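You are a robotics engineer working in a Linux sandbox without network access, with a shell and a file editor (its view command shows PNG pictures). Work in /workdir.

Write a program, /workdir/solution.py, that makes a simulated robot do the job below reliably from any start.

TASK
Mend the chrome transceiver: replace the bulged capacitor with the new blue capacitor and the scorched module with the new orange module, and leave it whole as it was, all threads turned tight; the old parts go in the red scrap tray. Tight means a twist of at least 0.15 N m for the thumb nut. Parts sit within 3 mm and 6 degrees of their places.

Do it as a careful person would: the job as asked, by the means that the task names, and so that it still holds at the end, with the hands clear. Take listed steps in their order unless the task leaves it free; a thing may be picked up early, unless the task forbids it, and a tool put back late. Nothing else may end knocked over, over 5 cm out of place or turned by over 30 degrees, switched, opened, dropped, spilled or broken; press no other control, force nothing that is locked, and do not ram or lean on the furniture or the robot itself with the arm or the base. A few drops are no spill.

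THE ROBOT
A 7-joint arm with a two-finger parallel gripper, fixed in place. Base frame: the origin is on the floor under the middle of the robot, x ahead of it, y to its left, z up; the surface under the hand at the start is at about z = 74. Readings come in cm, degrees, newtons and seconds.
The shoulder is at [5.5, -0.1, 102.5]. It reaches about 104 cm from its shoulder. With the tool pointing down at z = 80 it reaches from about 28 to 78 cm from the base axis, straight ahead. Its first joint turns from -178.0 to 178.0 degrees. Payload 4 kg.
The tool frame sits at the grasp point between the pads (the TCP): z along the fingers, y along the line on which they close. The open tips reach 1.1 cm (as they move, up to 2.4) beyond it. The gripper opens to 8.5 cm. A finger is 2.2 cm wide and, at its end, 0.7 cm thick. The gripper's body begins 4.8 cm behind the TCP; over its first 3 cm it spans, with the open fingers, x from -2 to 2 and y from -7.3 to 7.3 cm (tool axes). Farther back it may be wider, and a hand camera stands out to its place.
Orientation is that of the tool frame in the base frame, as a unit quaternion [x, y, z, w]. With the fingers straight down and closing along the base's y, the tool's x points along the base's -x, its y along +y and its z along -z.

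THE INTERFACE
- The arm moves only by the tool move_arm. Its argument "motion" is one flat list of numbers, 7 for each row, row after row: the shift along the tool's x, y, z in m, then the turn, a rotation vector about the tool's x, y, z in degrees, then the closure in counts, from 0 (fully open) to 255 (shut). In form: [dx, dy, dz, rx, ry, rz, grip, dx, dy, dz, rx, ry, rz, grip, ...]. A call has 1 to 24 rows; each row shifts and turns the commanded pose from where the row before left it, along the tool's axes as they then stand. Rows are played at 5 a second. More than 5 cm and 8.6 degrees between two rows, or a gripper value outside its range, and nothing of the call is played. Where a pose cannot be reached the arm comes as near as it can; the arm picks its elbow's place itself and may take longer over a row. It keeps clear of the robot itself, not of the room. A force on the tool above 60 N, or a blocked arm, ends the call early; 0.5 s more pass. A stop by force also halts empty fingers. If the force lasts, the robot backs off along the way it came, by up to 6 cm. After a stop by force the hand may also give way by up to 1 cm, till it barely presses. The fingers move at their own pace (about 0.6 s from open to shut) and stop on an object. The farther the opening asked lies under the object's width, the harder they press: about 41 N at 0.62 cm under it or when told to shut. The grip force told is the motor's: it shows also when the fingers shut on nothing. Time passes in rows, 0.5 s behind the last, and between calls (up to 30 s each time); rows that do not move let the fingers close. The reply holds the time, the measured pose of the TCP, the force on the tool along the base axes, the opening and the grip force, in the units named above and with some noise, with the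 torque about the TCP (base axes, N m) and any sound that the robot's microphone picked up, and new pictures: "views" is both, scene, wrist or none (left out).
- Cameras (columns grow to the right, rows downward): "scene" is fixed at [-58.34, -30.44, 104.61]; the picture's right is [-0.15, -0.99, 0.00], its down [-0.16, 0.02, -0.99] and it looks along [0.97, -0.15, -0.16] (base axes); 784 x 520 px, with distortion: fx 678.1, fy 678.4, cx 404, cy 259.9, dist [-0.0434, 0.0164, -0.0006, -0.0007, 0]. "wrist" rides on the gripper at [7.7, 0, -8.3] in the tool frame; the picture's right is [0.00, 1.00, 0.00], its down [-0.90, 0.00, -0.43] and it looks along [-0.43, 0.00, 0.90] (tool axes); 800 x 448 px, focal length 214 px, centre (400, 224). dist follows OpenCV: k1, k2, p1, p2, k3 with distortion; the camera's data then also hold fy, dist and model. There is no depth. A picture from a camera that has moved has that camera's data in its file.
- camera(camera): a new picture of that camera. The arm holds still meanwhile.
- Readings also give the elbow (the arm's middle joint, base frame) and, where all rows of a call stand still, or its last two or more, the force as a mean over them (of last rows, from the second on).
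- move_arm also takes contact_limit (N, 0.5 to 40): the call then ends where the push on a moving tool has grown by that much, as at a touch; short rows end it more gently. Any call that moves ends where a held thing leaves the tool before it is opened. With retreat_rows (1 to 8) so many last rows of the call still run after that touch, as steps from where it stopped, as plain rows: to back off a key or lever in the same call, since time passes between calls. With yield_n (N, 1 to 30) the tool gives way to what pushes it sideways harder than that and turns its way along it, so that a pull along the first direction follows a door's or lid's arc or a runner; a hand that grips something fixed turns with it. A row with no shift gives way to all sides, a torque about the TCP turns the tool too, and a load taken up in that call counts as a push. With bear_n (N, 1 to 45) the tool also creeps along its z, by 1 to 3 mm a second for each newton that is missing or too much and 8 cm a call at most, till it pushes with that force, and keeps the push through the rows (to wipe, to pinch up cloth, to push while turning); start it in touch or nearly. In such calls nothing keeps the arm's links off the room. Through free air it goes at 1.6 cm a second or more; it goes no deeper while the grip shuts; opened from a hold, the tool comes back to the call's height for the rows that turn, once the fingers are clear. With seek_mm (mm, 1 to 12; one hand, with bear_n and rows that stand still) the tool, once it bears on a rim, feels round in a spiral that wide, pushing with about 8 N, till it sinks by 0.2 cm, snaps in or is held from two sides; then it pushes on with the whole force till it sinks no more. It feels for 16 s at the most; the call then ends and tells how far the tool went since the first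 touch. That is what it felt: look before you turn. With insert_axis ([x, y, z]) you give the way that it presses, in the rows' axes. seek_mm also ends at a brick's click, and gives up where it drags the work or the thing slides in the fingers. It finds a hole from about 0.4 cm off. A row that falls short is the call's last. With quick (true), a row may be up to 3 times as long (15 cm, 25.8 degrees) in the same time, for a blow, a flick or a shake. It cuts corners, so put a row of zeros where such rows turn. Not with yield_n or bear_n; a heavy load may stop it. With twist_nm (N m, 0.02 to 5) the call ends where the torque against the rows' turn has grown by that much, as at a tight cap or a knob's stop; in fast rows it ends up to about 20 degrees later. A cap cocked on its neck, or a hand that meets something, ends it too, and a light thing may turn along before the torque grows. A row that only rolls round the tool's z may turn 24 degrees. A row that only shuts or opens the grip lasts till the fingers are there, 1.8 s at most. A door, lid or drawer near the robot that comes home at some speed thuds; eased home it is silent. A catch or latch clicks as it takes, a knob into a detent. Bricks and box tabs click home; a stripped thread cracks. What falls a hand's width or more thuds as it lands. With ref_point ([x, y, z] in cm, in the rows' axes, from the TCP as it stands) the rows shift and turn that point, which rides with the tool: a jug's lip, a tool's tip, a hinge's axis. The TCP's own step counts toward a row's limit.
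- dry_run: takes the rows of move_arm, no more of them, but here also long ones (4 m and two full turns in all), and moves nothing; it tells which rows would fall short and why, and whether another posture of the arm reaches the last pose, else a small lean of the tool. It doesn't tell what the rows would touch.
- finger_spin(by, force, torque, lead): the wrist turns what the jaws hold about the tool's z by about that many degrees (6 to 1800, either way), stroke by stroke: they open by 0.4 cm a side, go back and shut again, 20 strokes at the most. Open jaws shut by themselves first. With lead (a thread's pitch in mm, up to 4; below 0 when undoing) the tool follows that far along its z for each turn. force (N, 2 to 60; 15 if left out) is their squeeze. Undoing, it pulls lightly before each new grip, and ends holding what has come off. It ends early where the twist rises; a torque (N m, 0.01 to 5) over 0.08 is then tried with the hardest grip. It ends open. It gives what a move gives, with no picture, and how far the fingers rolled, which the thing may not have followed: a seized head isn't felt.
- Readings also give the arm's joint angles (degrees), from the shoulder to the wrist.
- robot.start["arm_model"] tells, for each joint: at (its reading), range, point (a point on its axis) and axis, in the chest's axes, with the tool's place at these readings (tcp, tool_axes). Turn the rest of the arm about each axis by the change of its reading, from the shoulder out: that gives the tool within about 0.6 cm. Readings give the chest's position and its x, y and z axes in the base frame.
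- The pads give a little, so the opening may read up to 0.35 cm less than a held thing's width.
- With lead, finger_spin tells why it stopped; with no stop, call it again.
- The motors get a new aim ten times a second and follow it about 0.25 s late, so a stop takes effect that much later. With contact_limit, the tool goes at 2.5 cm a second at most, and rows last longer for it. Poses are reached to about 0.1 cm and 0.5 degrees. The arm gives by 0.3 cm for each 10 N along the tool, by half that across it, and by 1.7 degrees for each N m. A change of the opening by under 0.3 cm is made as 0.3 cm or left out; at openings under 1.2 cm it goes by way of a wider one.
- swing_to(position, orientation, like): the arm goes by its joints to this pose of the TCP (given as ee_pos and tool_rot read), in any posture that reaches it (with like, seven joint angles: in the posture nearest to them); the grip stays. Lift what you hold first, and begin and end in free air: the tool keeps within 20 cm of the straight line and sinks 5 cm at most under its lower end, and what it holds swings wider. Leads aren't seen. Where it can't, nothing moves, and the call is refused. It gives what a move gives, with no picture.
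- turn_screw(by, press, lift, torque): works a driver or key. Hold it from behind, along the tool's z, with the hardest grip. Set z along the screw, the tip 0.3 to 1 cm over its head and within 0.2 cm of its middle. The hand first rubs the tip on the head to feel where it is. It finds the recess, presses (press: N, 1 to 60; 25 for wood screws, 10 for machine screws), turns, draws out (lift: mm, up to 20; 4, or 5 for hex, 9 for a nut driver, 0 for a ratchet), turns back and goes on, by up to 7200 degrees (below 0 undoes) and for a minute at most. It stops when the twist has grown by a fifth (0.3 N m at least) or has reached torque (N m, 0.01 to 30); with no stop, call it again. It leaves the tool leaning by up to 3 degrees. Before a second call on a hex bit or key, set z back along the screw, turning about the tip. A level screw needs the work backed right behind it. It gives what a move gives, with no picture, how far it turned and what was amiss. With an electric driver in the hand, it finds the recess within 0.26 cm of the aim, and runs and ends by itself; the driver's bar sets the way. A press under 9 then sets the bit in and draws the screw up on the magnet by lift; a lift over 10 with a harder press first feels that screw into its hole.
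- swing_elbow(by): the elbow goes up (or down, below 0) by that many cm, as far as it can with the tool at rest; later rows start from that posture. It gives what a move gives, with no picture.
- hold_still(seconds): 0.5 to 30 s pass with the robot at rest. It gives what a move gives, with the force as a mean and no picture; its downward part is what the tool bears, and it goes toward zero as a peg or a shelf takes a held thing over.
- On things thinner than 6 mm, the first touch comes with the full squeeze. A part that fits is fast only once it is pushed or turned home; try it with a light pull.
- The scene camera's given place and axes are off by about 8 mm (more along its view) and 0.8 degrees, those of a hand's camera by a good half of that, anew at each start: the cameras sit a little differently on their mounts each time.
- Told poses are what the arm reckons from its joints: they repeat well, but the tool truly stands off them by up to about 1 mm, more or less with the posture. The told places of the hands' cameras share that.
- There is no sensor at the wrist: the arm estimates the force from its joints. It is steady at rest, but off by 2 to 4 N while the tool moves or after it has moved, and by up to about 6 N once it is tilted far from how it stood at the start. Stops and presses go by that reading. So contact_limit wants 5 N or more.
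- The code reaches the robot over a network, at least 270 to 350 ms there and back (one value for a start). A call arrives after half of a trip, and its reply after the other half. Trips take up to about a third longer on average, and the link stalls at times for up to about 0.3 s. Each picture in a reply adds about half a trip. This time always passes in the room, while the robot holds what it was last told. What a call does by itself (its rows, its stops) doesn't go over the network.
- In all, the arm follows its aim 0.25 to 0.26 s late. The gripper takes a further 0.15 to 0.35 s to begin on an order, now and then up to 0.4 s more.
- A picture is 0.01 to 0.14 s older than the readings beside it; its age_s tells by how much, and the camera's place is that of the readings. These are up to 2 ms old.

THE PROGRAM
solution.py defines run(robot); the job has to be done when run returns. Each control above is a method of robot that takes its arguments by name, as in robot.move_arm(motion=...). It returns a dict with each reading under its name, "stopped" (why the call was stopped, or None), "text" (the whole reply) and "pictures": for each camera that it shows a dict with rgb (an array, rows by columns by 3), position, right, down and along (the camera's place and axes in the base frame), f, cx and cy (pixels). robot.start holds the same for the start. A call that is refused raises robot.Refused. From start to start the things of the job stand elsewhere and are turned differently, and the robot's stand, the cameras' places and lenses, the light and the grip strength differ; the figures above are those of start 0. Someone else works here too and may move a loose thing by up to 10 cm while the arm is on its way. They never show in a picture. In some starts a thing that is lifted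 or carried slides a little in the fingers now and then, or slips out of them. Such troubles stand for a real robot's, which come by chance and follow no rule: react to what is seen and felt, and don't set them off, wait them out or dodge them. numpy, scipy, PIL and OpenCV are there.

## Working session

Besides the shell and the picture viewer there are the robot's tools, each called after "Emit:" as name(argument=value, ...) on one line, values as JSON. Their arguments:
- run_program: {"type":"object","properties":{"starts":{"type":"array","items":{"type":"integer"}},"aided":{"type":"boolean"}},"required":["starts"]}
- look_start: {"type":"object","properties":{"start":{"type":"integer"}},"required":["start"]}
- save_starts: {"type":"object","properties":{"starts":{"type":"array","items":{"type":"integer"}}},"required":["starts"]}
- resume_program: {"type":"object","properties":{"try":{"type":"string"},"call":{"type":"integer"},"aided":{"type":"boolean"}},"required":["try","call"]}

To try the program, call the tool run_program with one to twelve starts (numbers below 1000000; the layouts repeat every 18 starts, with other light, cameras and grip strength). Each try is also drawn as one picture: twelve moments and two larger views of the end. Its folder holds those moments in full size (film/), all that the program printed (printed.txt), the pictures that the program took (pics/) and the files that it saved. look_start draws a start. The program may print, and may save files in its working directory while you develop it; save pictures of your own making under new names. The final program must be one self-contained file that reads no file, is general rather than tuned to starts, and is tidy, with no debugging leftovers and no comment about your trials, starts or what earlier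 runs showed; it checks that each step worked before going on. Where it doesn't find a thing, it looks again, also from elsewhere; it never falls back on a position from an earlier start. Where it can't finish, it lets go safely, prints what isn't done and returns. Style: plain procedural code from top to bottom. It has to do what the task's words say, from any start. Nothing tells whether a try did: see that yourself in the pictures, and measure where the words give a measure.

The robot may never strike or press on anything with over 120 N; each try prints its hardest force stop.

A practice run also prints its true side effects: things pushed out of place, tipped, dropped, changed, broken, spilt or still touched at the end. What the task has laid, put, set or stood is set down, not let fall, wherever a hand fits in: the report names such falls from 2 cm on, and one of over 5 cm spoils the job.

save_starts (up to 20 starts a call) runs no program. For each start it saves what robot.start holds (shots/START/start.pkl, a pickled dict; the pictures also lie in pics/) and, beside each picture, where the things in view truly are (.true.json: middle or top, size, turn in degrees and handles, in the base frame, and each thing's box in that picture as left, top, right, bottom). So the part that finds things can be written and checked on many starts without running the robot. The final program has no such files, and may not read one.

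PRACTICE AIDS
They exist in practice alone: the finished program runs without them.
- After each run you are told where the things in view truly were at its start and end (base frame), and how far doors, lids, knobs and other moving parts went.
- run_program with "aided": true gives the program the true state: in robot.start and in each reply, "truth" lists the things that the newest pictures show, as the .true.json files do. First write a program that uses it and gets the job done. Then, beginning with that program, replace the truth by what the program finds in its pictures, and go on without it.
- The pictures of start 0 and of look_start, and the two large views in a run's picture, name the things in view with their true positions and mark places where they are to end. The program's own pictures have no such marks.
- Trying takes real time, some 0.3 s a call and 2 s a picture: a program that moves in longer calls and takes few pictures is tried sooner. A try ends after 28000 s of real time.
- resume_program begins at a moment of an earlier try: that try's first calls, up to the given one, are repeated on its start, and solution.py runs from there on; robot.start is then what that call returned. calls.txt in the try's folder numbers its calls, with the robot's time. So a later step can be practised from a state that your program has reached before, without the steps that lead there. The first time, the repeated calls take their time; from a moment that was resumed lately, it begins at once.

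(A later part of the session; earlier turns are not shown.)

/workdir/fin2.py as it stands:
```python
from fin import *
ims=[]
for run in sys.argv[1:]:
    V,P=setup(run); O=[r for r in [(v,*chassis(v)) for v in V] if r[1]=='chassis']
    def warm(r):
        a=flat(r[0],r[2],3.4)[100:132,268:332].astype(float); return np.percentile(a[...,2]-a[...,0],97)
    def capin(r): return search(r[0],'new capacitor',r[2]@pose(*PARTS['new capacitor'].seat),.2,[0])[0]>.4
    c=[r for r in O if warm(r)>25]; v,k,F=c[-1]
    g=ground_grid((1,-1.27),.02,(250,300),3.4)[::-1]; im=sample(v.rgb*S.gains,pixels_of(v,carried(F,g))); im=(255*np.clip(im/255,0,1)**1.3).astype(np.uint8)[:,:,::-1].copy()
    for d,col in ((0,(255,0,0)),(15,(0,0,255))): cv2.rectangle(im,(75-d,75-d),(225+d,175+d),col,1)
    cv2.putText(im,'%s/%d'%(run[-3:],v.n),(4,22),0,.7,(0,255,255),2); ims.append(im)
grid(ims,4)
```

```bash
cd /workdir; python fin.py $(cd runs; ls -d 050_* 051_* | grep -v 181); ls -la v/a.png
```

```text
050_start174 chassis moves: []
    capa 0.10  0.0 q1.0 | modu 0.24  0.0 q0.4 | can 0.07  0.6 q0.4 | spea 0.03  0.0 q0.9
050_start175 chassis moves: []
    capa 0.10  0.0 q1.0 | modu 0.28 -0.1 q0.6 | can 0.04  0.5 q0.5 | spea 0.07 -0.1 q0.9
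050_start176 chassis moves: []
    capa 0.10  0.0 q1.0 | modu 0.30 -2.7 q0.3 | can 0.07  0.6 q0.0 | spea 0.09 -0.0 q0.9
050_start177 chassis moves: []
    capa 0.12  0.0 q1.0 | modu 0.27 -1.1 q0.5 | can 0.04  0.1 q0.6 | spea 0.11 -0.1 q0.9
050_start178 chassis moves: []
    capa 0.10  0.0 q1.0 | modu 0.29 -0.4 q0.5 | can 0.06 -0.3 q0.4 | spea 0.05  0.2 q0.9
050_start179 chassis moves: []
    capa 0.12  0.0 q1.0 | modu 0.33 -0.7 q0.3 | can 0.03 -0.2 q0.3 | spea 0.07  0.4 q0.9
050_start180 chassis moves: []
    capa 0.09  0.0 q1.0 | modu 0.33 -0.1 q0.4 | can 0.05  0.3 q0.5 | spea 0.09 -0.1 q0.9
050_start182 chassis moves: []
    capa 0.10  0.0 q1.0 | modu 0.22  0.7 q0.5 | can 0.04 -0.1 q0.3 | spea 0.07  0.1 q0.9
050_start183 chassis moves: []
    capa 0.11  0.0 q1.0 | modu 0.31 -0.8 q0.5 | can 0.06 -0.5 q0.5 | spea 0.10 -0.2 q0.9
050_start184 chassis moves: []
    capa 0.12  0.0 q1.0 | modu 0.00  0.0 q0.0 | can 0.07 -0.0 q0.1 | spea 0.09  0.0 q0.9
050_start185 chassis moves: []
    capa 0.11  0.0 q1.0 | modu 0.24  0.1 q0.5 | can 0.04 -0.1 q0.3 | spea 0.13 -0.0 q0.9
051_start186 chassis moves: []
    capa 0.12  0.0 q1.0 | modu 0.27 -0.6 q0.5 | can 0.04  0.8 q0.4 | spea 0.11 -0.0 q0.9
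051_start187 chassis moves: []
    capa 0.11  0.0 q1.0 | modu 0.32 -0.5 q0.7 | can 0.06  0.5 q0.5 | spea 0.09 -0.1 q0.9
051_start188 chassis moves: []
    capa 0.11  0.0 q1.0 | modu 0.30  1.0 q0.4 | can 0.03 -0.0 q0.3 | spea 0.09  0.1 q0.9
051_start189 chassis moves: []
    capa 0.10  0.0 q1.0 | modu 0.33  0.1 q0.4 | can 0.02 -0.1 q0.4 | spea 0.10 -0.5 q0.9
051_start190 chassis moves: []
    capa 0.11  0.0 q1.0 | modu 0.23 -1.7 q0.4 | can 0.05  1.1 q0.1 | spea 0.10 -0.1 q0.9
051_start191 chassis moves: []
    capa 0.10  0.0 q1.0 | modu 0.29  0.4 q0.5 | can 0.05  0.1 q0.6 | spea 0.08 -0.0 q0.9
-rw-r--r-- 1 agent agent 3906817 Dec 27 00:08 v/a.png
```

View /workdir/v/a.png

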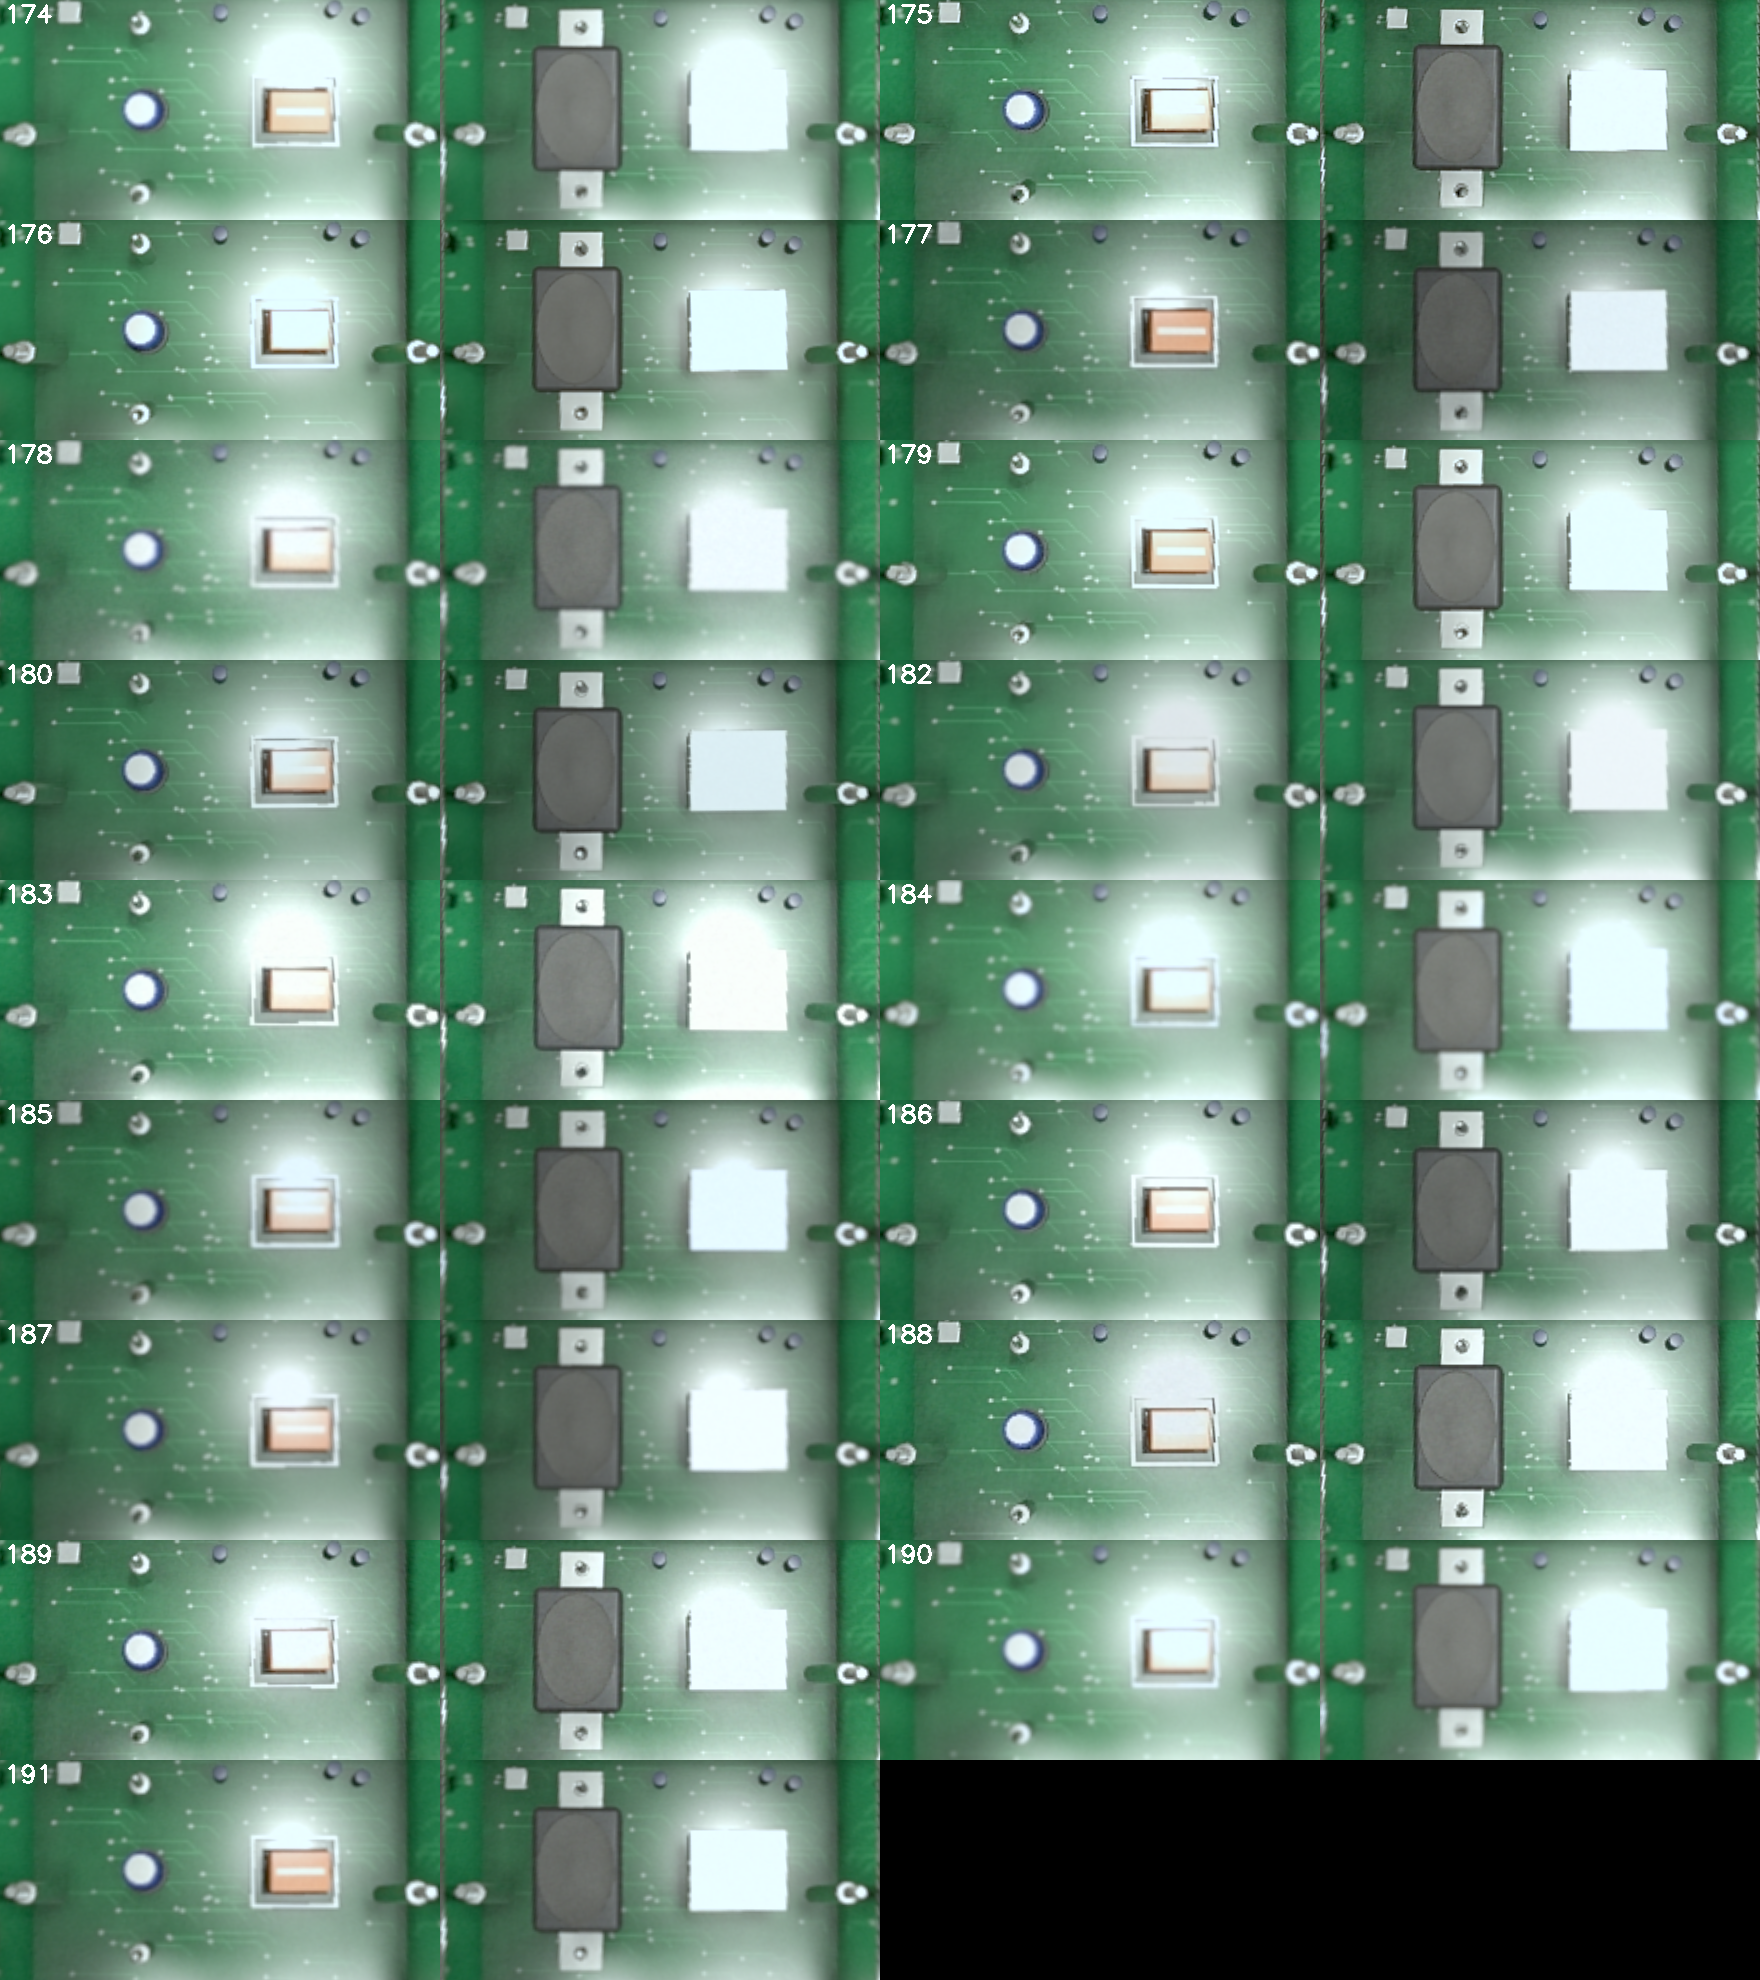

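```bash
cd /workdir; cat src/a_head.py src/b_arm.py
```

```text
"""Mend the chrome transceiver: open it, change the capacitor and the module, and close it again.

Lengths are in cm and angles in degrees. Poses are 4 x 4 matrices in the work frame, which is laid
on the transceiver once it is found: x to the right, y away from the robot, z up from the floor.
A thing's own frame sits in the middle of its foot, and the fingers close along its y.
"""
from collections import namedtuple
from itertools import product
from types import SimpleNamespace

import cv2
import numpy as np
from numpy.linalg import inv, norm
from scipy.spatial.transform import Rotation

BENCH = 74.0
CRUISE, SAG = 89.0, 1.2
UPPER_ARM, FOREARM, WRIST_TO_TCP = 42.1, 31.4, 30.95
FULL_STRETCH = 72.8
FULL_OPENING = 8.51
FINGERTIP = 2.4
THINNEST = 1.4

CHASSIS = (21.5, 16.4, 6.2)
OPEN_CHASSIS = (21.0, 16.0, 6.0)
INNER_CHASSIS = (19.4, 14.6)
KNOBS, BOARD = 1.4, 1.0
SMALL_COMPONENTS = ((-8, 6.3), (0, 6.3), (5.8, 6.5), (7.3, 6.1), (-7.8, -5.8), (-6.5, -6), (1, -5.9), (3.5, -6), (5.5, -6), (7.5, -6))
TRAY = (12.0, 8.5, 2.2)
TRAY_FLOOR = 0.4
BLOCK = (10.0, 5.1, 1.3)
BENCH_TINT = np.array([0.77, 1.0, 1.2])
MAP_CORNER, MAP_CELL, MAP_SHAPE = np.array([-44.0, -28.0]), 0.5, (88, 176)
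SURVEY_SPOTS = ((22, -2), (0, -6), (-22, -2))
LOOKOUT = ((-37, -27), (42, 6))
BEHIND, BEHIND_SLOPE = 11.5, 0.3
RACK_POST, RACK_ROOM = np.array([-35.0, -52.0, 0.0]), 12.0

# size: length, width, height. pinch: width between the pads. hold: height of the TCP over the foot.
# seat: x, y, height of the foot and turn in the chassis. lead_in: the highest that a miss can end over
# the seat. rests: a part that stops lower than this over its seat has found it.
Part = namedtuple("Part", "size pinch hold seat lead_in rests")
PARTS = {
    "right nut": Part((2.7, 2.7, 2.5), 2.7, 3.2, (8.8, 0, 6.2, 90), 1.2, 0.8),
    "left nut": Part((2.7, 2.7, 2.5), 2.7, 3.2, (-8.8, 0, 6.2, 90), 1.2, 0.8),
    "cover": Part((21.5, 16.4, 1.4), 1.4, 5.1, (0, 0, 4.8, 180), 1.4, 0.25),
    "speaker": Part((10.2, 4.4, 1.7), 4.4, 2.6, (-4.1, 1.23, 3.8, 90), 1.2, 0.25),
    "can": Part((4.9, 4.1, 3.1), 4.1, 3.8, (4.0, 1.23, 1.0, 180), 2.4, 0.9),
    "old capacitor": Part((1.8, 1.8, 2.7), 1.8, 3.8, (-4.1, 1.23, 1.0, 180), 0.6, 0.9),
    "new capacitor": Part((1.8, 1.8, 2.4), 1.8, 3.7, (-4.1, 1.23, 1.0, 180), 0.6, 0.9),
    "old module": Part((3.0, 2.0, 2.4), 2.0, 3.5, (4.0, 1.23, 1.0, 180), 0.8, 0.9),
    "new module": Part((3.0, 2.0, 2.4), 2.0, 3.5, (4.0, 1.23, 1.0, 180), 0.8, 0.9),
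}
NUTS = ("right nut", "left nut")
NUT_NECK = (1.5, 1.2)
PINS = 0.3
SPEAKER_PERCHES = ((6.0, 0), (3.8, 0), (3.8, 15), (1.0, 18), (1.0, 35))
LATCHED = ("new capacitor", "new module", "can")
HANDLE = (7.5, 1.4, 4.4)
PITCH, TIGHT = 1.0, 0.25
SLIDE = 0.3
AIMS = ((0, 0), (0.2, 0), (-0.2, 0))

# goal: pose of the tool. width: between the pads. way: how the part is to rest when it is set down.
# cost: 0 for the grasp that puts a part in, and from PLAIN on for one that only moves it as it lies.
Grasp = namedtuple("Grasp", "goal width cost way")
PLAIN, AWKWARD = 0.9, 1.6

S = SimpleNamespace()


class Mishap(Exception):
    """A step went wrong in a way that a fresh attempt may mend."""


class Stuck(Exception):
    """The job cannot be carried on."""


# ---------------------------------------------------------------- geometry

def pose(x=0.0, y=0.0, z=0.0, yaw=0.0, tilt=0.0, roll=0.0):
    result = np.eye(4)
    result[:3, :3] = Rotation.from_euler("ZYX", [yaw, tilt, roll], degrees=True).as_matrix()
    result[:3, 3] = x, y, z
    return result


def hand_pose(x, y, z, yaw, tilt=0.0):
    """The tool pointing down, its camera on the side that yaw names; tilt swings the fingers that way."""
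    return pose(x, y, z, yaw) @ np.diag([1.0, -1.0, -1.0, 1.0]) @ pose(tilt=tilt)


def raised(frame, by):
    return pose(z=by) @ frame


def at_height(frame, z):
    return raised(frame, z - frame[2, 3])


def yaw_of(frame):
    x, y = (frame[1, 1], -frame[0, 1]) if abs(frame[2, 1]) < 0.7 else frame[:2, 0]
    return np.degrees(np.arctan2(y, x))


def is_upright(frame):
    return frame[2, 2] > 0.8


def is_lying(frame):
    return abs(frame[2, 2]) <= 0.8


def turn_between(first, second):
    return Rotation.from_matrix(first[:3, :3].T @ second[:3, :3]).as_rotvec(degrees=True)


def gap_between(first, second):
    return norm(first[:2, 3] - second[:2, 3])


def carried(frame, points):
    return points @ frame[:3, :3].T + frame[:3, 3]


def rectangle(length, width, *heights):
    return np.array([(x * length / 2, y * width / 2, z) for z in heights for x, y in ((-1, -1), (1, -1), (1, 1), (-1, 1))])


def circle(diameter, *heights):
    angles = np.radians(np.arange(0, 360, 15))
    return np.array([(diameter / 2 * np.cos(a), diameter / 2 * np.sin(a), z) for z in heights for a in angles])


def size_of(name):
    return TRAY if name == "tray" else PARTS[name].size


def middle_of(name, frame):
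    return carried(frame, np.array([0, 0, size_of(name)[2] / 2]))


def solid_of(name):
    length, width, height = size_of(name)
    if name in NUTS:
        return np.vstack([circle(length, NUT_NECK[1], height), circle(NUT_NECK[0], 0)])
    return rectangle(length, width, 0, height)


def resting(name, frame):
    """The pose of a thing that is turned like frame and rests on the level z = 0, its middle over the origin."""
    return pose(*-middle_of(name, frame)[:2], -carried(frame, solid_of(name))[:, 2].min()) @ frame


def is_round(name):
    return size_of(name)[0] == size_of(name)[1]


def turned_over(name, frame, turn):
    """The pose of a thing that is turned in its own axes, with its body on the same spot and level as before."""
    body = np.array([0, 0, (size_of(name)[2] + PINS * name.startswith("new")) / 2])
    way = resting(name, frame @ turn)
    return pose(*(carried(frame, body) - carried(way, body))[:2], carried(frame, solid_of(name))[:, 2].min()) @ way


def seat_of(name):
    return S.chassis @ pose(*PARTS[name].seat)


def places():
    return {**S.place, **{name: seat_of(name) for name in S.seated}}


# ---------------------------------------------------------------- the arm

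def posture(goal, stretch=71.3):
    """Joint angles that reach goal with the elbow up, or None where that comes close to a limit or the rack."""
    goal = S.world @ goal
    wrist = goal[:3, 3] - WRIST_TO_TCP * goal[:3, 2] - S.shoulder
    span, heading = norm(wrist), np.degrees(np.arctan2(wrist[1], wrist[0]))
    if not 29 < span < stretch or heading > S.leftmost:
        return None
    elbow = np.arccos((span ** 2 - UPPER_ARM ** 2 - FOREARM ** 2) / (2 * UPPER_ARM * FOREARM))
    lift = np.arccos(wrist[2] / span) - np.arctan2(FOREARM * np.sin(elbow), UPPER_ARM + FOREARM * np.cos(elbow))
    lift, elbow = np.degrees([lift, elbow])
    rest = inv(pose(yaw=heading, tilt=lift + elbow)) @ goal @ pose(yaw=180)
    roll, bend, spin = Rotation.from_matrix(rest[:3, :3]).as_euler("ZYZ", degrees=True)
    if abs(roll) > 110 or not 12 < bend < 110 or abs(spin) > 150:
        return None
    return [heading, lift, 0.0, elbow, -roll, bend, -spin]


def tool_at(joints):
    """The pose of the TCP at these joint angles."""
    heading, lift, twist, elbow, roll, bend, spin = joints
    wrist = pose(*S.shoulder, heading, lift) @ pose(0, 0, UPPER_ARM, -twist, elbow) @ pose(0, 0, FOREARM, -roll, bend)
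    return inv(S.world) @ wrist @ pose(0, 0, WRIST_TO_TCP, 180 - spin)


def tool():
    """The measured pose of the TCP."""
    result = pose(*S.reply["ee_pos"])
    result[:3, :3] = Rotation.from_quat(S.reply["tool_rot"]).as_matrix()
    return inv(S.world) @ result


def note(reply):
    """Keep a reply, and notice a part that has left the fingers."""
    S.reply = reply
    S.snapped = S.snapped or "snap" in reply["text"]
    if S.held and (reply["width"] < THINNEST - 0.6 or "left the tool" in reply["text"]):
        name = S.fallen = S.held
        S.held, S.aim = None, tool()
        S.tumbled.add(name)
        S.place[name] = pose(*S.aim[:2, 3], BENCH, yaw_of(S.aim @ S.grasp))
        raise Mishap(f"the {name} slipped out of the fingers")
    return reply


def play(rows, **options):
    return note(S.robot.move_arm(motion=[float(value) for row in rows for value in [*row, S.grip]], **options))


def move(goal, step=4.5, **options):
    """Go to goal in a straight line. Tells whether the tool got there without a stop."""
    start = S.aim
    turn, shift = turn_between(start, goal), goal[:3, 3] - start[:3, 3]
    count = int(max(1, np.ceil(norm(shift) / step), np.ceil(norm(turn) / 8)))
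    rows = []
    for index in range(count):
        axes = start[:3, :3] @ Rotation.from_rotvec(turn * index / count, degrees=True).as_matrix()
        rows.append([*(axes.T @ shift / count / 100), *(turn / count)])
    for first in range(0, count, 24):
        reply = play(rows[first:first + 24], **options)
        if "out of reach" in reply["text"]:
            S.aim = tool()
            raise Mishap("a place was out of reach")
        if reply["stopped"]:
            done = (tool()[:3, 3] - start[:3, 3]) @ shift / max(shift @ shift, 1e-9)
            S.aim = pose(*(shift * (done - 1))) @ goal
            if not options:
                S.aim = tool()
                raise Mishap("the arm was stopped on its way")
            return False
    off = tool()[:3, 3] - goal[:3, 3]
    S.aim = pose(*off) @ goal if norm(off) > 0.25 else goal
    return True


def rest(**options):
    return play([[0] * 6] * 2, **options)


def rise(height=CRUISE):
    if S.aim[2, 3] < height - 0.7:
        move(at_height(S.aim, height))


def swing_leg(goal):
    """Go to goal by the joints, in one sweep. Tells whether the arm found a way."""
    joints, target = posture(goal, FULL_STRETCH), S.world @ goal
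    if joints is None:
        return False
    try:
        note(S.robot.swing_to(position=target[:3, 3].tolist(), like=[float(angle) for angle in joints],
                              orientation=Rotation.from_matrix(target[:3, :3]).as_quat().tolist()))
    except S.robot.Refused:
        return False
    S.aim = goal
    if S.reply["stopped"] or norm(tool()[:3, 3] - goal[:3, 3]) > 1:
        S.aim = tool()
        raise Mishap("the arm was stopped on its way")
    return True


def swing(goal):
    """Go to goal by the joints, by way of a higher stop where the tool would sag. Tells whether the arm found a way."""
    joints = posture(goal, FULL_STRETCH)
    if joints is None:
        return False
    lowest = min(map(tool_at, np.linspace(S.reply["joint angles"], joints, 11)[1:-1]), key=lambda frame: frame[2, 3])
    sag = CRUISE - lowest[2, 3]
    return (sag < SAG or swing_leg(raised(lowest, 1.5 * sag))) and swing_leg(goal)


def facing_out(spot, z, tilt=0.0):
    """The tool over a spot, or as near to it as the arm is at ease, its camera on the side away from the robot."""
    shoulder = carried(inv(S.world), S.shoulder)[:2]
    x, y = spot - shoulder
    return pose(*shoulder, 0, np.degrees(np.arctan2(y, x))) @ hand_pose(np.clip(np.hypot(x, y), 40, 55), 0, z, 0, tilt)


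def travel(goal):
    """Go up, and across to goal, which has to be in free air; in stages where one swing won't do."""
    rise()
    if swing(goal):
        return
    if posture(goal, FULL_STRETCH) is None:
        raise Mishap("a place was out of reach")
    stages = [facing_out(spot, CRUISE + 4) for spot in np.linspace(S.aim[:2, 3], goal[:2, 3], 3)]
    for stage in (*stages, goal):
        if not swing(stage):
            move(stage)


def lower(goal, expected, step=0.2):
    """Go down to goal or to a touch; a touch more than expected over goal is felt twice. Gives the height left."""
    before = None
    for _ in range(5):
        arrived = move(goal, step=step, contact_limit=6)
        left = tool()[2, 3] - goal[2, 3]
        if arrived and left > 0.25:
            continue
        if arrived:
            return 0.0
        if left <= expected or (before is not None and abs(left - before) < 0.15):
            break
        before = left
        move(raised(S.aim, 0.5))
    return left


def feel_in(force):
    """Bear on the held part and feel round for its seat, then ease off. Tells whether it found a hold."""
    reply = play([[0] * 6] * 3, bear_n=force, seek_mm=3)
    if not reply["stopped"]:
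        play([[0] * 6] * 4, bear_n=4)
    S.aim = tool()
    return "sank" in reply["text"]


def open_to(width):
    S.held = None
    S.grip = int(round(np.clip(254 * (1 - width / FULL_OPENING), 0, 255)))
    play([[0] * 6])


def shut():
    S.grip = 255
    return play([[0] * 6])["width"]
```

```bash
cd /workdir; cat src/e_job.py
```

```text
# ---------------------------------------------------------------- taking and putting parts

def approach(goal, opening, feel_from=3.5, short_by=0.25):
    """Bring the open fingers down round a part."""
    open_to(opening)
    travel(at_height(goal, CRUISE))
    move(at_height(goal, min(goal[2, 3] + feel_from, CRUISE)))
    if lower(goal, 0.0, step=0.4) > short_by:
        raise Mishap("the fingers came down on something")


def grip(name, frame, width):
    """Shut the fingers on the part that rests at frame. Its width is a number, or the least and the most."""
    found = shut()
    if not np.min(width) - 0.35 < found < np.max(width) + 0.35:
        open_to(found + 1.0)
        raise Mishap(f"the fingers did not get the {name}")
    if is_round(name) and is_upright(frame):
        frame = pose(*frame[:3, 3], yaw_of(tool()) + 180)
    S.held, S.held_width, S.grasp, S.way = name, found, inv(tool()) @ frame, pose()
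    S.place.pop(name, None)
    S.seated.discard(name)


def let_go(play_room=1.0):
    """Open the fingers and go up; a finger that lies under the part is drawn out first."""
    S.pinched_along[S.held] = S.aim[:3, 1]
    open_to(S.held_width + play_room)
    if abs(S.aim[2, 1]) > 0.5:
        move(S.aim @ pose(z=-3), step=0.4)
    rise()


def seat_grasp(name):
    return seat_of(name) @ hand_pose(0, 0, PARTS[name].hold, 0)


def take_out(name):
    """Lift a part from its seat in the transceiver."""
    if name in NUTS:
        return unscrew(name)
    find_chassis()
    part = PARTS[name]
    approach(seat_grasp(name), part.pinch + 1.0)
    grip(name, seat_of(name), part.pinch)
    move(raised(S.aim, part.lead_in + 0.6), step=0.3)
    rise()


def feel_top(top):
    """Feel with the shut fingertips for the top of what is under the hand. Gives how far over top it lies."""
    goal = at_height(S.aim, top + FINGERTIP)
    shut()
    move(raised(goal, 1.8))
    height = lower(raised(goal, -0.6), 0.6 + 0.2) - 0.6
    rise()
    return height


def check_can():
    """The can looks the same from above either way up, so feel whether it is open on top."""
    frame = S.place["can"]
    travel(hand_pose(*frame[:2, 3], CRUISE, yaw_of(frame) % 180))
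    if feel_top(frame[2, 3] + PARTS["can"].size[2]) < -0.4:
        S.place["can"] = turned_over("can", frame, pose(roll=180))


def draw_out(start, end):
    """Press the shut fingertips on a part, and draw it along under them."""
    shut()
    travel(at_height(start, CRUISE))
    move(raised(start, 5))
    lower(raised(start, -0.8), 1.6)
    rest(bear_n=5)
    move(at_height(end, S.aim[2, 3]), step=0.3, bear_n=5)
    S.aim = tool()
    rise()


def seize(name, frame, grasps, rough=False):
    """Pick up a loose part by the best of the grasps, which it gives. With rough, its pose is not well known."""
    grasp, opening = best_grasp(name, frame, grasps, (3.0, 2.0, 1.2, 0.6) if rough else (1.2, 0.6))
    tight = grasp is None or grasp.cost > AWKWARD or hand_room(grasp.goal, opening, obstacles(name)) < 0.25
    if rough and tight and name != "cover" and len(S.missed) % 3 < 2:
        stroke = best_stroke(name, frame)
        if stroke is not None:
            S.missed.append(stroke[1])
            draw_out(*stroke)
            raise Mishap(f"the {name} had to be drawn into the open")
    if grasp is None:
        raise Mishap(f"the hand has no room to take the {name}")
    if grasp.cost > 0:
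        S.missed.append(grasp.goal)
    if rough or grasp.cost >= PLAIN:
        approach(grasp.goal, opening, feel_from=8, short_by=1.2)
        grip(name, raised(frame, tool()[2, 3] - grasp.goal[2, 3]), (THINNEST, opening))
        start = S.aim
        if not move(raised(start, 3), step=0.2, contact_limit=7):
            move(start, step=0.2, contact_limit=7)
            S.place[name] = frame
            let_go()
            raise Mishap(f"the {name} is caught")
    else:
        approach(grasp.goal, opening)
        grip(name, frame, grasp.width)
    S.way, S.missed = grasp.way, []
    rise()
    return grasp


def take_up(name):
    """Pick a part from the bench. Tells whether it now sits in the hand as it must for putting it in."""
    find_chassis()
    locate(name)
    if name == "can" and name in S.tumbled and is_upright(S.place[name]):
        check_can()
    frame = S.place[name]
    return seize(name, frame, [*useful_grasps(name, frame), *plain_grasps(name, frame)]).cost == 0


def recover(name):
    """Find a part that has fallen, and take it in hand unless it can be measured where it lies."""
    frame = find_fallen_cover() if name == "cover" else find_change(name)
    if frame is None:
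        return locate(name)
    spot = middle_of(name, frame)[:2]
    on_bench = clearance(np.array([[*spot, BENCH]]), [(S.chassis, *CHASSIS)]) > 0
    if name != "cover" and (on_bench or len(S.missed) % 4 == 3):
        measured = measure(name, spot, 4.5) if on_bench else None
        measured = find(name) if measured is None else measured
        if measured is not None:
            return remember(name, measured)
    seize(name, frame, (upright_grasps if name == "cover" else plain_grasps)(name, frame), rough=True)


def set_down(name, frame, slack=1.2):
    """Stand the held part at frame, feeling for what is under it."""
    goal = frame @ inv(S.grasp)
    travel(at_height(goal, CRUISE))
    move(raised(goal, 3.5))
    if lower(raised(goal, -0.8), 0.8 + slack) > 0.8 + slack:
        S.fixtures.append(boxes_of(name, frame)[0])
        raise Mishap(f"something is in the way of the {name}")
    S.place[name] = frame
    let_go()


def park(name):
    """Set the held part down on a free piece of the bench."""
    frame = free_spot(name, S.grasp, S.held_width + 1.0, S.way)
    if frame is None:
        raise Stuck(f"there is no free place for the {name}")
    set_down(name, frame)
    S.kept_for.pop(name, None)


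def over_seat(name):
    """The tool pose that puts the held part into its seat, the way round that suits the arm."""
    for turn in (0, 180):
        goal = seat_of(name) @ pose(yaw=turn) @ inv(S.grasp)
        if posture(at_height(goal, CRUISE), FULL_STRETCH) is not None:
            return goal
    raise Mishap(f"the seat of the {name} is out of reach")


def touch_seat(name, goal):
    """Bring the held part down towards goal till it touches. Gives the height that is left."""
    move(raised(goal, PARTS[name].lead_in + 1.0))
    left = lower(raised(goal, -0.6), 0.6 + PARTS[name].rests) - 0.6
    if left < -0.4:
        raise Mishap(f"the seat of the {name} is not where it was")
    return left


def insert(name):
    """Lower the held part into its seat, feeling round for it where the part stops short."""
    goal, rests = over_seat(name), PARTS[name].rests
    travel(at_height(goal, CRUISE))
    for shift in AIMS:
        if touch_seat(name, goal @ pose(*shift)) < rests:
            return
        feel_in(9)
        if tool()[2, 3] - goal[2, 3] < rests + SLIDE:
            return
        move(raised(S.aim, 1.0), step=0.3)
    raise Mishap(f"the {name} does not go in")


def snap_in(name):
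    """Push the held part into its socket till it is heard to snap home."""
    goal, S.snapped = over_seat(name), False
    travel(at_height(goal, CRUISE))
    for shift in AIMS[:2]:
        touch_seat(name, goal @ pose(*shift))
        for _ in range(3):
            if S.snapped or not feel_in(22):
                break
        if S.snapped:
            return
        move(raised(S.aim, 1.0), step=0.3)
    raise Mishap(f"the {name} does not snap in")


def sits_home(name):
    """Feel whether the part under the hand is all the way down in its seat."""
    return abs(feel_top(seat_of(name)[2, 3] + (HANDLE if name == "cover" else PARTS[name].size)[2])) < 0.3


def spin(by, torque, lead):
    S.held = None
    text = note(S.robot.finger_spin(by=by, torque=torque, lead=lead, force=20))["text"]
    S.aim = tool()
    S.grip = int(round(254 * (1 - S.reply["width"] / FULL_OPENING)))
    return text


def unscrew(name):
    """Turn a nut off its stud and lift it."""
    part = PARTS[name]
    for rounds in range(6):
        find_chassis()
        approach(raised(seat_grasp(name), min(0.2 * rounds, 0.4)), part.pinch + 1.3)
        if "come off" in spin(-900, 1.0, -PITCH):
            grip(name, at_height(seat_of(name), S.aim[2, 3] - part.hold), part.pinch)
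            rise()
            return
    raise Mishap(f"the {name} does not come off")


def screw_down(name):
    """Turn the nut that is between the fingers down till the twist has risen. Tells whether it did."""
    for rounds in range(5):
        if rounds:
            find_chassis()
            approach(raised(seat_grasp(name), max(0.4 - 0.2 * rounds, 0)), PARTS[name].pinch + 1.3)
        tight = "rose to the torque" in spin(900, TIGHT, PITCH)
        rise()
        if tight:
            return True
    return False


# ---------------------------------------------------------------- the job

def persist(step, *arguments):
    """Do a step, and begin it afresh after a mishap."""
    for _ in range(10):
        try:
            rise()
            if S.fallen and not S.held:
                recover(S.fallen)
            S.fallen = None
            return step(*arguments)
        except (Mishap, S.robot.Refused) as mishap:
            print(f"{mishap}: trying again")
    raise Stuck("a step failed again and again")


def keep_room():
    """Set room aside on the bench for the large parts."""
    for name in ("cover", "speaker", "can"):
        frame = free_spot(name, inv(seat_grasp(name)) @ seat_of(name), PARTS[name].pinch + 1.0, pose())
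        if frame is not None:
            S.kept_for[name] = frame


def stand_up(name):
    """See that a part stands upright on the bench."""
    for _ in range(6):
        if S.held != name:
            locate(name)
            if is_upright(S.place[name]):
                return
            take_up(name)
        park(name)
    raise Mishap(f"the {name} does not stand")


def lay_aside(name):
    """Move a part from the transceiver to the bench."""
    if name in S.seated:
        take_out(name)
    if S.held == name:
        park(name)
    locate(name)


def discard(name):
    """Move an old part from its socket into the scrap tray."""
    locate("tray")
    fell, S.tumbled = name in S.tumbled, S.tumbled - {name}
    if name in S.seated:
        take_out(name)
    elif S.held != name and (fell or not in_tray(name)):
        take_up(name)
    if S.held == name:
        set_down(name, tray_spot(name))
    locate("tray")
    if not in_tray(name):
        locate(name)
    if not in_tray(name):
        raise Mishap(f"the {name} is not in the tray")
    S.done.add(name)


def fetch(name):
    """Get a part into the hand with a fresh, straight grip, by way of a free place where it is hard to take."""
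    if name in S.seated:
        take_out(name)
    for _ in range(8):
        if S.held == name:
            park(name)
        if take_up(name):
            return
    raise Mishap(f"the {name} cannot be taken straight")


def install(name):
    """Fit a part from the bench into the transceiver, and check that it is home."""
    fetch(name)
    if name in LATCHED:
        snap_in(name)
    else:
        insert(name)
    S.seated.add(name)
    if name not in NUTS:
        let_go(0.8)
    elif not screw_down(name):
        raise Mishap(f"the {name} does not get tight")
    if name not in LATCHED and not sits_home(name):
        raise Mishap(f"the {name} is not home")
    S.done.add(name)


def mend():
    persist(find_transceiver)
    persist(survey)
    keep_room()
    persist(stand_up, "new capacitor")
    for name in (*NUTS, "cover", "speaker", "can"):
        persist(lay_aside, name)
    for kind in ("capacitor", "module"):
        persist(discard, "old " + kind)
        persist(install, "new " + kind)
    for name in ("can", "speaker", "cover", *NUTS):
        persist(install, name)


def withdraw():
    """Set down what is still in the hand, and move the hand clear."""
    if S.held:
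        try:
            park(S.held)
        except (Mishap, Stuck):
            if S.held:
                lower(at_height(S.aim, BENCH + FINGERTIP), np.inf)
                let_go()
    rise(CRUISE + 4)


def run(robot):
    S.robot, S.reply = robot, robot.start
    S.world, S.mount, S.gains = np.eye(4), np.eye(4), np.ones(3, np.float32)
    S.shoulder = np.array(robot.start["chest position"]) + robot.start["arm_model"]["point"][1]
    S.aim, S.leftmost, S.grip, S.held, S.fallen, S.snapped = tool(), 180, 0, None, None, False
    S.place, S.kept_for, S.pinched_along, S.fixtures, S.missed, S.tumbled, S.done = {}, {}, {}, [], [], set(), set()
    S.seated = {name for name in PARTS if not name.startswith("new")}
    try:
        mend()
    except Exception as trouble:
        print("Giving up:", trouble)
    try:
        withdraw()
    except (Mishap, robot.Refused) as mishap:
        print("The hand may not be clear:", mishap)
    for name in PARTS:
        if name not in S.done:
            print(f"Not done: the {name} is not", "in the scrap tray" if name.startswith("old") else "fitted and checked")
```

```bash
cd /workdir; python fin2.py $(cd runs; ls -d 050_* 051_* | grep -v 181); ls -la v/a.png
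```

```text
-rw-r--r-- 1 agent agent 1334359 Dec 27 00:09 v/a.png
```

```bash
cd /workdir; cat src/c_find.py
```

```text
# ---------------------------------------------------------------- finding things

def snap():
    return view_of(rest(views="wrist"))


def look(x, y, height, yaw=90):
    """Bring the camera over a spot of the bench, or as near as the arm gets, and take a picture."""
    spot = np.clip([x, y], *LOOKOUT)
    inward = carried(inv(S.world), S.shoulder)[:2] - spot
    for back in (0, 2, -2, 4, -4, 7, -7, 10, -10, 15, -15, 20, 25):
        for tilt in (6, 14):
            camera = hand_pose(*(spot + back * inward / norm(inward)), BENCH + height, yaw, tilt)
            goal = camera @ pose(-7.7, 0, 8.3)
            goal = at_height(goal, max(goal[2, 3], CRUISE))
            if posture(goal) is not None:
                travel(goal)
                return snap()
    raise Mishap("a place was out of reach")


def overlook(spot):
    """Take a wide view straight down from high over a spot."""
    travel(facing_out(spot, BENCH + 32, 25))
    return snap()


def bench_in(view):
    """The outline of the bench top as far as a view shows it."""
    grid = ground_grid(camera_of(view)[:2, 3] - 70, 1.0, (140, 140), BENCH)
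    bare = sample(tone_of(view, "bench") * clear_of(view), pixels_of(view, grid)) > 0.5
    bare = cv2.morphologyEx(bare.astype(np.uint8), cv2.MORPH_OPEN, np.ones((4, 4)))
    return cv2.convexHull(grid[bare > 0][:, :2].astype(np.float32))[:, 0] if bare.any() else np.zeros((3, 2))


def lay_work_frame(cover):
    cover = S.world @ cover
    away = cover[:2, 1] @ (cover[:2, 3] - S.shoulder[:2]) > 0
    S.world, S.bench = at_height(cover, 0) @ pose(yaw=0 if away else 180), None
    S.aim, S.chassis = tool(), pose(z=BENCH)


def find_transceiver():
    """Lay the work frame on the transceiver, and learn from its cover how the camera sits on the hand."""
    S.world, S.mount = np.eye(4), np.eye(4)
    S.aim, view, before = tool(), snap(), None
    for attempt in range(5):
        balance_colours(view)
        S.bench = bench_in(view)
        score, frame = search(view, "far cover", pose(*camera_of(view)[:2, 3], BENCH + 4.8), 55, range(0, 180, 5))
        if score > 0.42 and before is not None and gap_between(frame, before) < 8:
            break
        way, before = frame[:2, 3] - S.aim[:2, 3], frame
        view = overlook(S.aim[:2, 3] + way * (1 if score > 0.45 else min(1, 6 * attempt / norm(way))))
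    else:
        raise Mishap("the transceiver is nowhere to be seen")
    lay_work_frame(frame)
    view = look(0, 0, 30)
    balance_colours(view)
    score, frame = search(view, "cover", pose(z=BENCH + 4.8), 12, range(-90, 90, 2))
    if score < 0.55:
        raise Mishap("the transceiver could not be made out")
    lay_work_frame(frame)
    views = [view, look(0, -1, 32, 20), look(0, -1, 32, 160), look(14, -2, 27), look(-14, -2, 27)]
    frame, share = fit_outline(views, "cover", pose(z=BENCH + 4.8), (12, 8, 4, 2, 2), calibrate=True)
    if share < 0.45:
        raise Mishap("the transceiver could not be made out")
    lay_work_frame(frame)
    x, y, _ = carried(S.world, RACK_POST) - S.shoulder
    S.leftmost = np.degrees(np.arctan2(y, x) - np.arcsin(min(RACK_ROOM / np.hypot(x, y), 1)))


def find_chassis():
    """Measure where the transceiver stands now, by its cover or by its open rim."""
    kind, level = ("cover", 4.8) if "cover" in S.seated else ("chassis", 0.0)
    for aside, height in ((0, 28), (0, 28), (6, 36), (-6, 36), (0, 28)):
        view = look(S.chassis[0, 3] + aside, S.chassis[1, 3], height)
        score, frame = search(view, kind, raised(S.chassis, level), 13, range(-30, 31, 2))
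        if score > 0.4:
            frame, share = fit_outline([view], kind, frame, (8, 4, 2))
            moved = gap_between(frame, S.chassis)
            S.chassis = at_height(frame, BENCH)
            if share > 0.45 and moved < 2:
                S.earlier = view, places()
                return
    raise Mishap("the transceiver could not be made out")


def hiding(name):
    """The known things that could be taken for the named one."""
    boxes = [(S.chassis, *CHASSIS), (S.chassis @ pose(0, -KNOBS), *CHASSIS[:2], 4.5)]
    if "cover" in S.seated:
        boxes.append((S.chassis, CHASSIS[0] - 1, 3.0, 9.2))
    for other, frame in S.place.items():
        if other not in (name, "tray"):
            boxes += boxes_of(other, frame)
    return boxes


def best_of(matches):
    return max(matches, key=lambda match: match[0])


def sight(view, name, spot, radius):
    """The best match of a loose thing within radius of a spot: (score, pose)."""
    boxes = hiding(name)
    return best_of(search(view, kind, pose(*spot, BENCH) @ way, radius, yaws, boxes) for kind, way, yaws in ways_to_rest(name))


def over_tray(spot):
    return "tray" in S.place and clearance(np.array([[*spot, BENCH]]), [(S.place["tray"], *TRAY)]) < -0.8


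def profile_of(view, tone, frame, length, ys):
    """The mean of a tone along strips that run in the frame's x, at these y."""
    strips = np.array([[(x, y, 0) for x in np.linspace(-length / 2, length / 2, 7)] for y in ys])
    return sample(tone_of(view, tone), pixels_of(view, carried(frame, strips))).mean(axis=1)


def colour_on_top(view, name, frame):
    """How much of its body's colour a new part shows on top, where it has a metal disc or a white stripe."""
    top = frame @ pose(z=PARTS[name].size[2])
    if is_round(name):
        return profile_of(view, "blue", top, 0.8, np.linspace(-0.4, 0.4, 7)).mean()
    warmth = profile_of(view, "warmth", top, 1.6, np.linspace(-0.9, 0.9, 19))
    return ramp((warmth[5:-5] / np.minimum(warmth[:-10], warmth[10:])).min(), 0.5, 1)


def shows_bar(frame, views):
    """Whether a bright bar runs across the flat speaker's top, as it does when that lies on its face."""
    top = raised(frame @ pose(z=PARTS["speaker"].size[2] / 2), 0.7)
    lights = [profile_of(view, "light", top, 4.0, (-1.7, 0, 1.7)) for view in views]
    return max(middle / max(left, right, 0.01) for left, middle, right in lights) > 1.4


def shows_mark(name, frame, views):
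    return is_upright(frame) and min(colour_on_top(view, name, frame) for view in views) < 0.2


def mark_up(name, frame, views):
    """Of the poses of a new part that have this outline, the one whose z runs to the side with the mark."""
    if shows_mark(name, frame, views):
        return frame
    choices = []
    for roll in range(0, 360, 180 if is_round(name) else 90):
        way, colour = turned_over(name, frame, pose(roll=roll)), 0.45
        if is_upright(way):
            colour = min(colour_on_top(view, name, way) for view in views)
        elif is_lying(way):
            spot, along = middle_of(name, way) + 15 * way[:3, 2], np.degrees(np.arctan2(way[1, 2], way[0, 2]))
            colour = colour_on_top(look(*spot[:2], 24, (along + 90) % 180), name, way)
        choices.append((-colour, way))
    return best_of(choices)[1]


def settle(views, name, kind, frame):
    """Fit a thing's outline on the level of the bench, unless it plainly rests on something higher."""
    boxes, spot = hiding(name), middle_of(name, frame)[:2]
    lifted, share = fit_outline(views, kind, frame, (7, 4, 2), boxes, rise_by=2)
    on_block = clearance(np.array([[*spot, BENCH]]), S.fixtures) < 0
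    rise_by = lifted[2, 3] - frame[2, 3]
    if rise_by > (0.3 if on_block else 0.9):
        return lifted, share - 0.3 * (not on_block)
    return fit_outline(views, kind, raised(lifted, -rise_by), (3, 2), boxes)


def pose_in(views, name, spot):
    """The pose of a thing near a spot, in the way of resting that fits the views best; None where none fits."""
    fits, floor = [], pose(*spot, BENCH + TRAY_FLOOR * (name != "tray" and over_tray(spot)))
    for kind, way, yaws in ways_to_rest(name):
        score, frame = best_of(search(view, kind, floor @ way, 2, yaws, hiding(name)) for view in views)
        if score > 0.5:
            frame, share = settle(views, name, kind, frame)
            if name == "speaker" and not is_lying(frame) and shows_bar(frame, views) == is_upright(frame):
                continue
            if min(score, share) > 0.85 or (name == "new module" and share > 0.4 and shows_mark(name, frame, views)):
                return frame
            if share > 0.5:
                unlikely = name.endswith("capacitor") and not (is_upright(frame) or is_lying(frame))
                fits.append((score + share - 0.25 * unlikely, frame))
    return best_of(fits)[1] if fits else None


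def measure(name, spot, radius=12):
    """Take two close views of a thing near a spot. Gives its pose, or None where it is not there."""
    height = 30 if name == "cover" else 24
    first = look(spot[0] - 5, spot[1], height)
    score, frame = sight(first, name, spot, radius)
    if score < 0.4:
        return None
    spot = middle_of(name, frame)[:2]
    second = look(spot[0] + 5, spot[1], height)
    if norm(camera_of(first)[:2, 3] - spot) > 8:
        first = look(spot[0] - 5, spot[1], height)
    frame = pose_in([first, second], name, spot)
    if frame is not None and name.startswith("new"):
        return mark_up(name, frame, [first, second])
    return frame


def guesses(name):
    """Spots where a thing may be: where it was last, then what wide views of the bench suggest."""
    if name in S.place:
        spot = middle_of(name, S.place[name])[:2]
        yield spot
        yield spot - (0, 6)
    for x, y in SURVEY_SPOTS:
        score, frame = sight(look(x, y, 36), name, (x, y), 24)
        if score > 0.35:
            yield middle_of(name, frame)[:2]


def remember(name, frame):
    """Note a thing's pose: of those that look alike, the one that is nearest to the last."""
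    turns = [pose(), pose(yaw=180)] + (name == "can") * [pose(tilt=180), pose(roll=180)]
    last = S.place.get(name, frame)
    S.place[name] = min((turned_over(name, frame, turn) for turn in turns), key=lambda way: norm(turn_between(way, last)))


def find(name):
    """The pose of a loose thing wherever it is on the bench, or None."""
    return next((frame for spot in guesses(name) for frame in [measure(name, spot)] if frame is not None), None)


def locate(name):
    """Find a loose thing afresh."""
    frame = find(name)
    if frame is None:
        raise Mishap(f"the {name} is nowhere to be seen")
    remember(name, frame)


def find_change(name):
    """The rough pose of a fallen part, by what has changed since the last look at the transceiver; or None."""
    earlier, place = S.earlier
    travel(earlier.aim)
    open_to(earlier.opening)
    view, level = snap(), CHASSIS[2] if "cover" in S.seated else BOARD
    changed = changes_between(view, earlier, 0.1 if name in NUTS else 0.3)
    old_place = clear_of(view) - clear_of(view, boxes_of(name, place[name]))
    if name in NUTS and (changed * old_place).sum() > 0.4 * old_place.sum():
        # The gap that a nut has left, and its image in the cover, are as dark and as round as the nut.
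        changed *= clear_of(view, [(raised(place[name], -2.5), 3.2, 3.2, 5.0)])
    else:
        changed = np.maximum(changed, 0.5 * old_place)
    changed *= clear_of(earlier) * (1 - tone_of(view, "green")) * (1 - tone_of(view, "bare"))
    inside = 1 - clear_of(view, [(raised(S.chassis, level), *INNER_CHASSIS, PARTS[name].size[2])])
    view.tones.update(anywhere=changed, inside=changed * inside, outside=changed * clear_of(view, [(S.chassis, *CHASSIS)]))
    regions = [("inside", raised(S.chassis, level), 10), ("outside", pose(*S.place[name][:2, 3], BENCH), 18)]
    trials = [(region, floor @ way, radius, kind, yaws)
              for (region, floor, radius), (kind, way, yaws) in product(regions, ways_to_rest(name))]
    if name == "speaker":
        perches = [raised(S.chassis, height) @ resting(name, pose(tilt=tilt)) for height, tilt in SPEAKER_PERCHES]
        trials += [("anywhere", perch, 12, name, range(0, 360, 8)) for perch in perches]
    matches = []
    for region, near, radius, kind, yaws in trials:
        _, near = search(view, kind, near, radius, yaws, tone=region)
        matches.append((*search(view, kind, near, 1.5, range(-9, 10, 3), tone=region), kind, region))
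    fits = []
    for score, near, kind, region in matches:
        if score > max(0.35, best_of(matches)[0] - 0.13):
            frame, share = fit_outline([view], kind, near, (4, 2), tone=region)
            unlikely = name.endswith("capacitor") and not is_lying(frame)
            fits.append((score + share - 0.3 * unlikely, frame if share > 0.5 else near))
    return best_of(fits)[1] if fits else None


def find_fallen_cover():
    """The pose of the cover after a fall: flat on the bench, on top of the chassis or leaning on it."""
    (x, y), yaw = S.place["cover"][:2, 3], yaw_of(S.place["cover"])
    views = [look(x + aside, y, 34) for aside in (-8, 8)]
    boxes = [box for name, frame in S.place.items() if name not in ("cover", "tray") for box in boxes_of(name, frame)]
    fits = []
    for height, tilt in ((0, 0), (5.5, 0), (3, 17), (3, -17)):
        near = pose(x, y, BENCH + height, yaw, tilt)
        _, frame = best_of(search(view, "fallen cover", near, 12, range(-90, 90, 5), boxes) for view in views)
        fits.append(fit_outline(views, "fallen cover", frame, (12, 8, 4, 2), boxes, rise_by=3, lean_by=15)[::-1])
    share, frame = best_of(fits)
    if share < 0.3:
        raise Mishap("the cover is nowhere to be seen")
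    return frame


def map_bench(views):
    """Map the bare bench top, and take its outline: nothing is looked for beyond that."""
    grid = ground_grid(MAP_CORNER, MAP_CELL, MAP_SHAPE, BENCH)
    bare = np.zeros(MAP_SHAPE, np.uint8)
    for view in views:
        bare |= sample(tone_of(view, "bare") * clear_of(view, hiding("tray")), pixels_of(view, grid)) > 0.5
    S.bare = cv2.medianBlur(bare, 3)
    wide = cv2.morphologyEx(S.bare, cv2.MORPH_OPEN, np.ones((11, 11)), borderValue=0)
    points = grid[cv2.erode(wide, np.ones((3, 3))) > 0][:, :2]
    S.bench = cv2.convexHull(np.vstack([points, points * (1, 0) + (0, BEHIND + 6.5)]).astype(np.float32))[:, 0]


def survey():
    """Map the bench, and find the tray, the new parts and the wooden blocks on it."""
    views = [look(x, y, 36) for x, y in SURVEY_SPOTS]
    map_bench(views)
    for name in ("tray", "new module", "new capacitor"):
        score, frame = best_of(sight(view, name, spot, 24) for view, spot in zip(views, SURVEY_SPOTS))
        if score > 0.45:
            S.place[name] = frame
            for box, length, width, _ in boxes_of(name, frame):
                corners = carried(box, rectangle(length + 1.5, width + 1.5, 0))
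                fill_hull(S.bare, (corners[:, :2] - MAP_CORNER) / MAP_CELL, 1)
    S.fixtures.clear()
    for view, spot in zip(views, SURVEY_SPOTS):
        for _ in range(2):
            boxes = hiding("block") + S.fixtures
            score, frame = search(view, "block", pose(*spot, BENCH), 22, range(0, 180, 6), boxes)
            if score > 0.6:
                S.fixtures.append((fit_outline(views, "block", frame, boxes=boxes)[0], *BLOCK))
    locate("tray")
    locate("new module")
    find_chassis()
```

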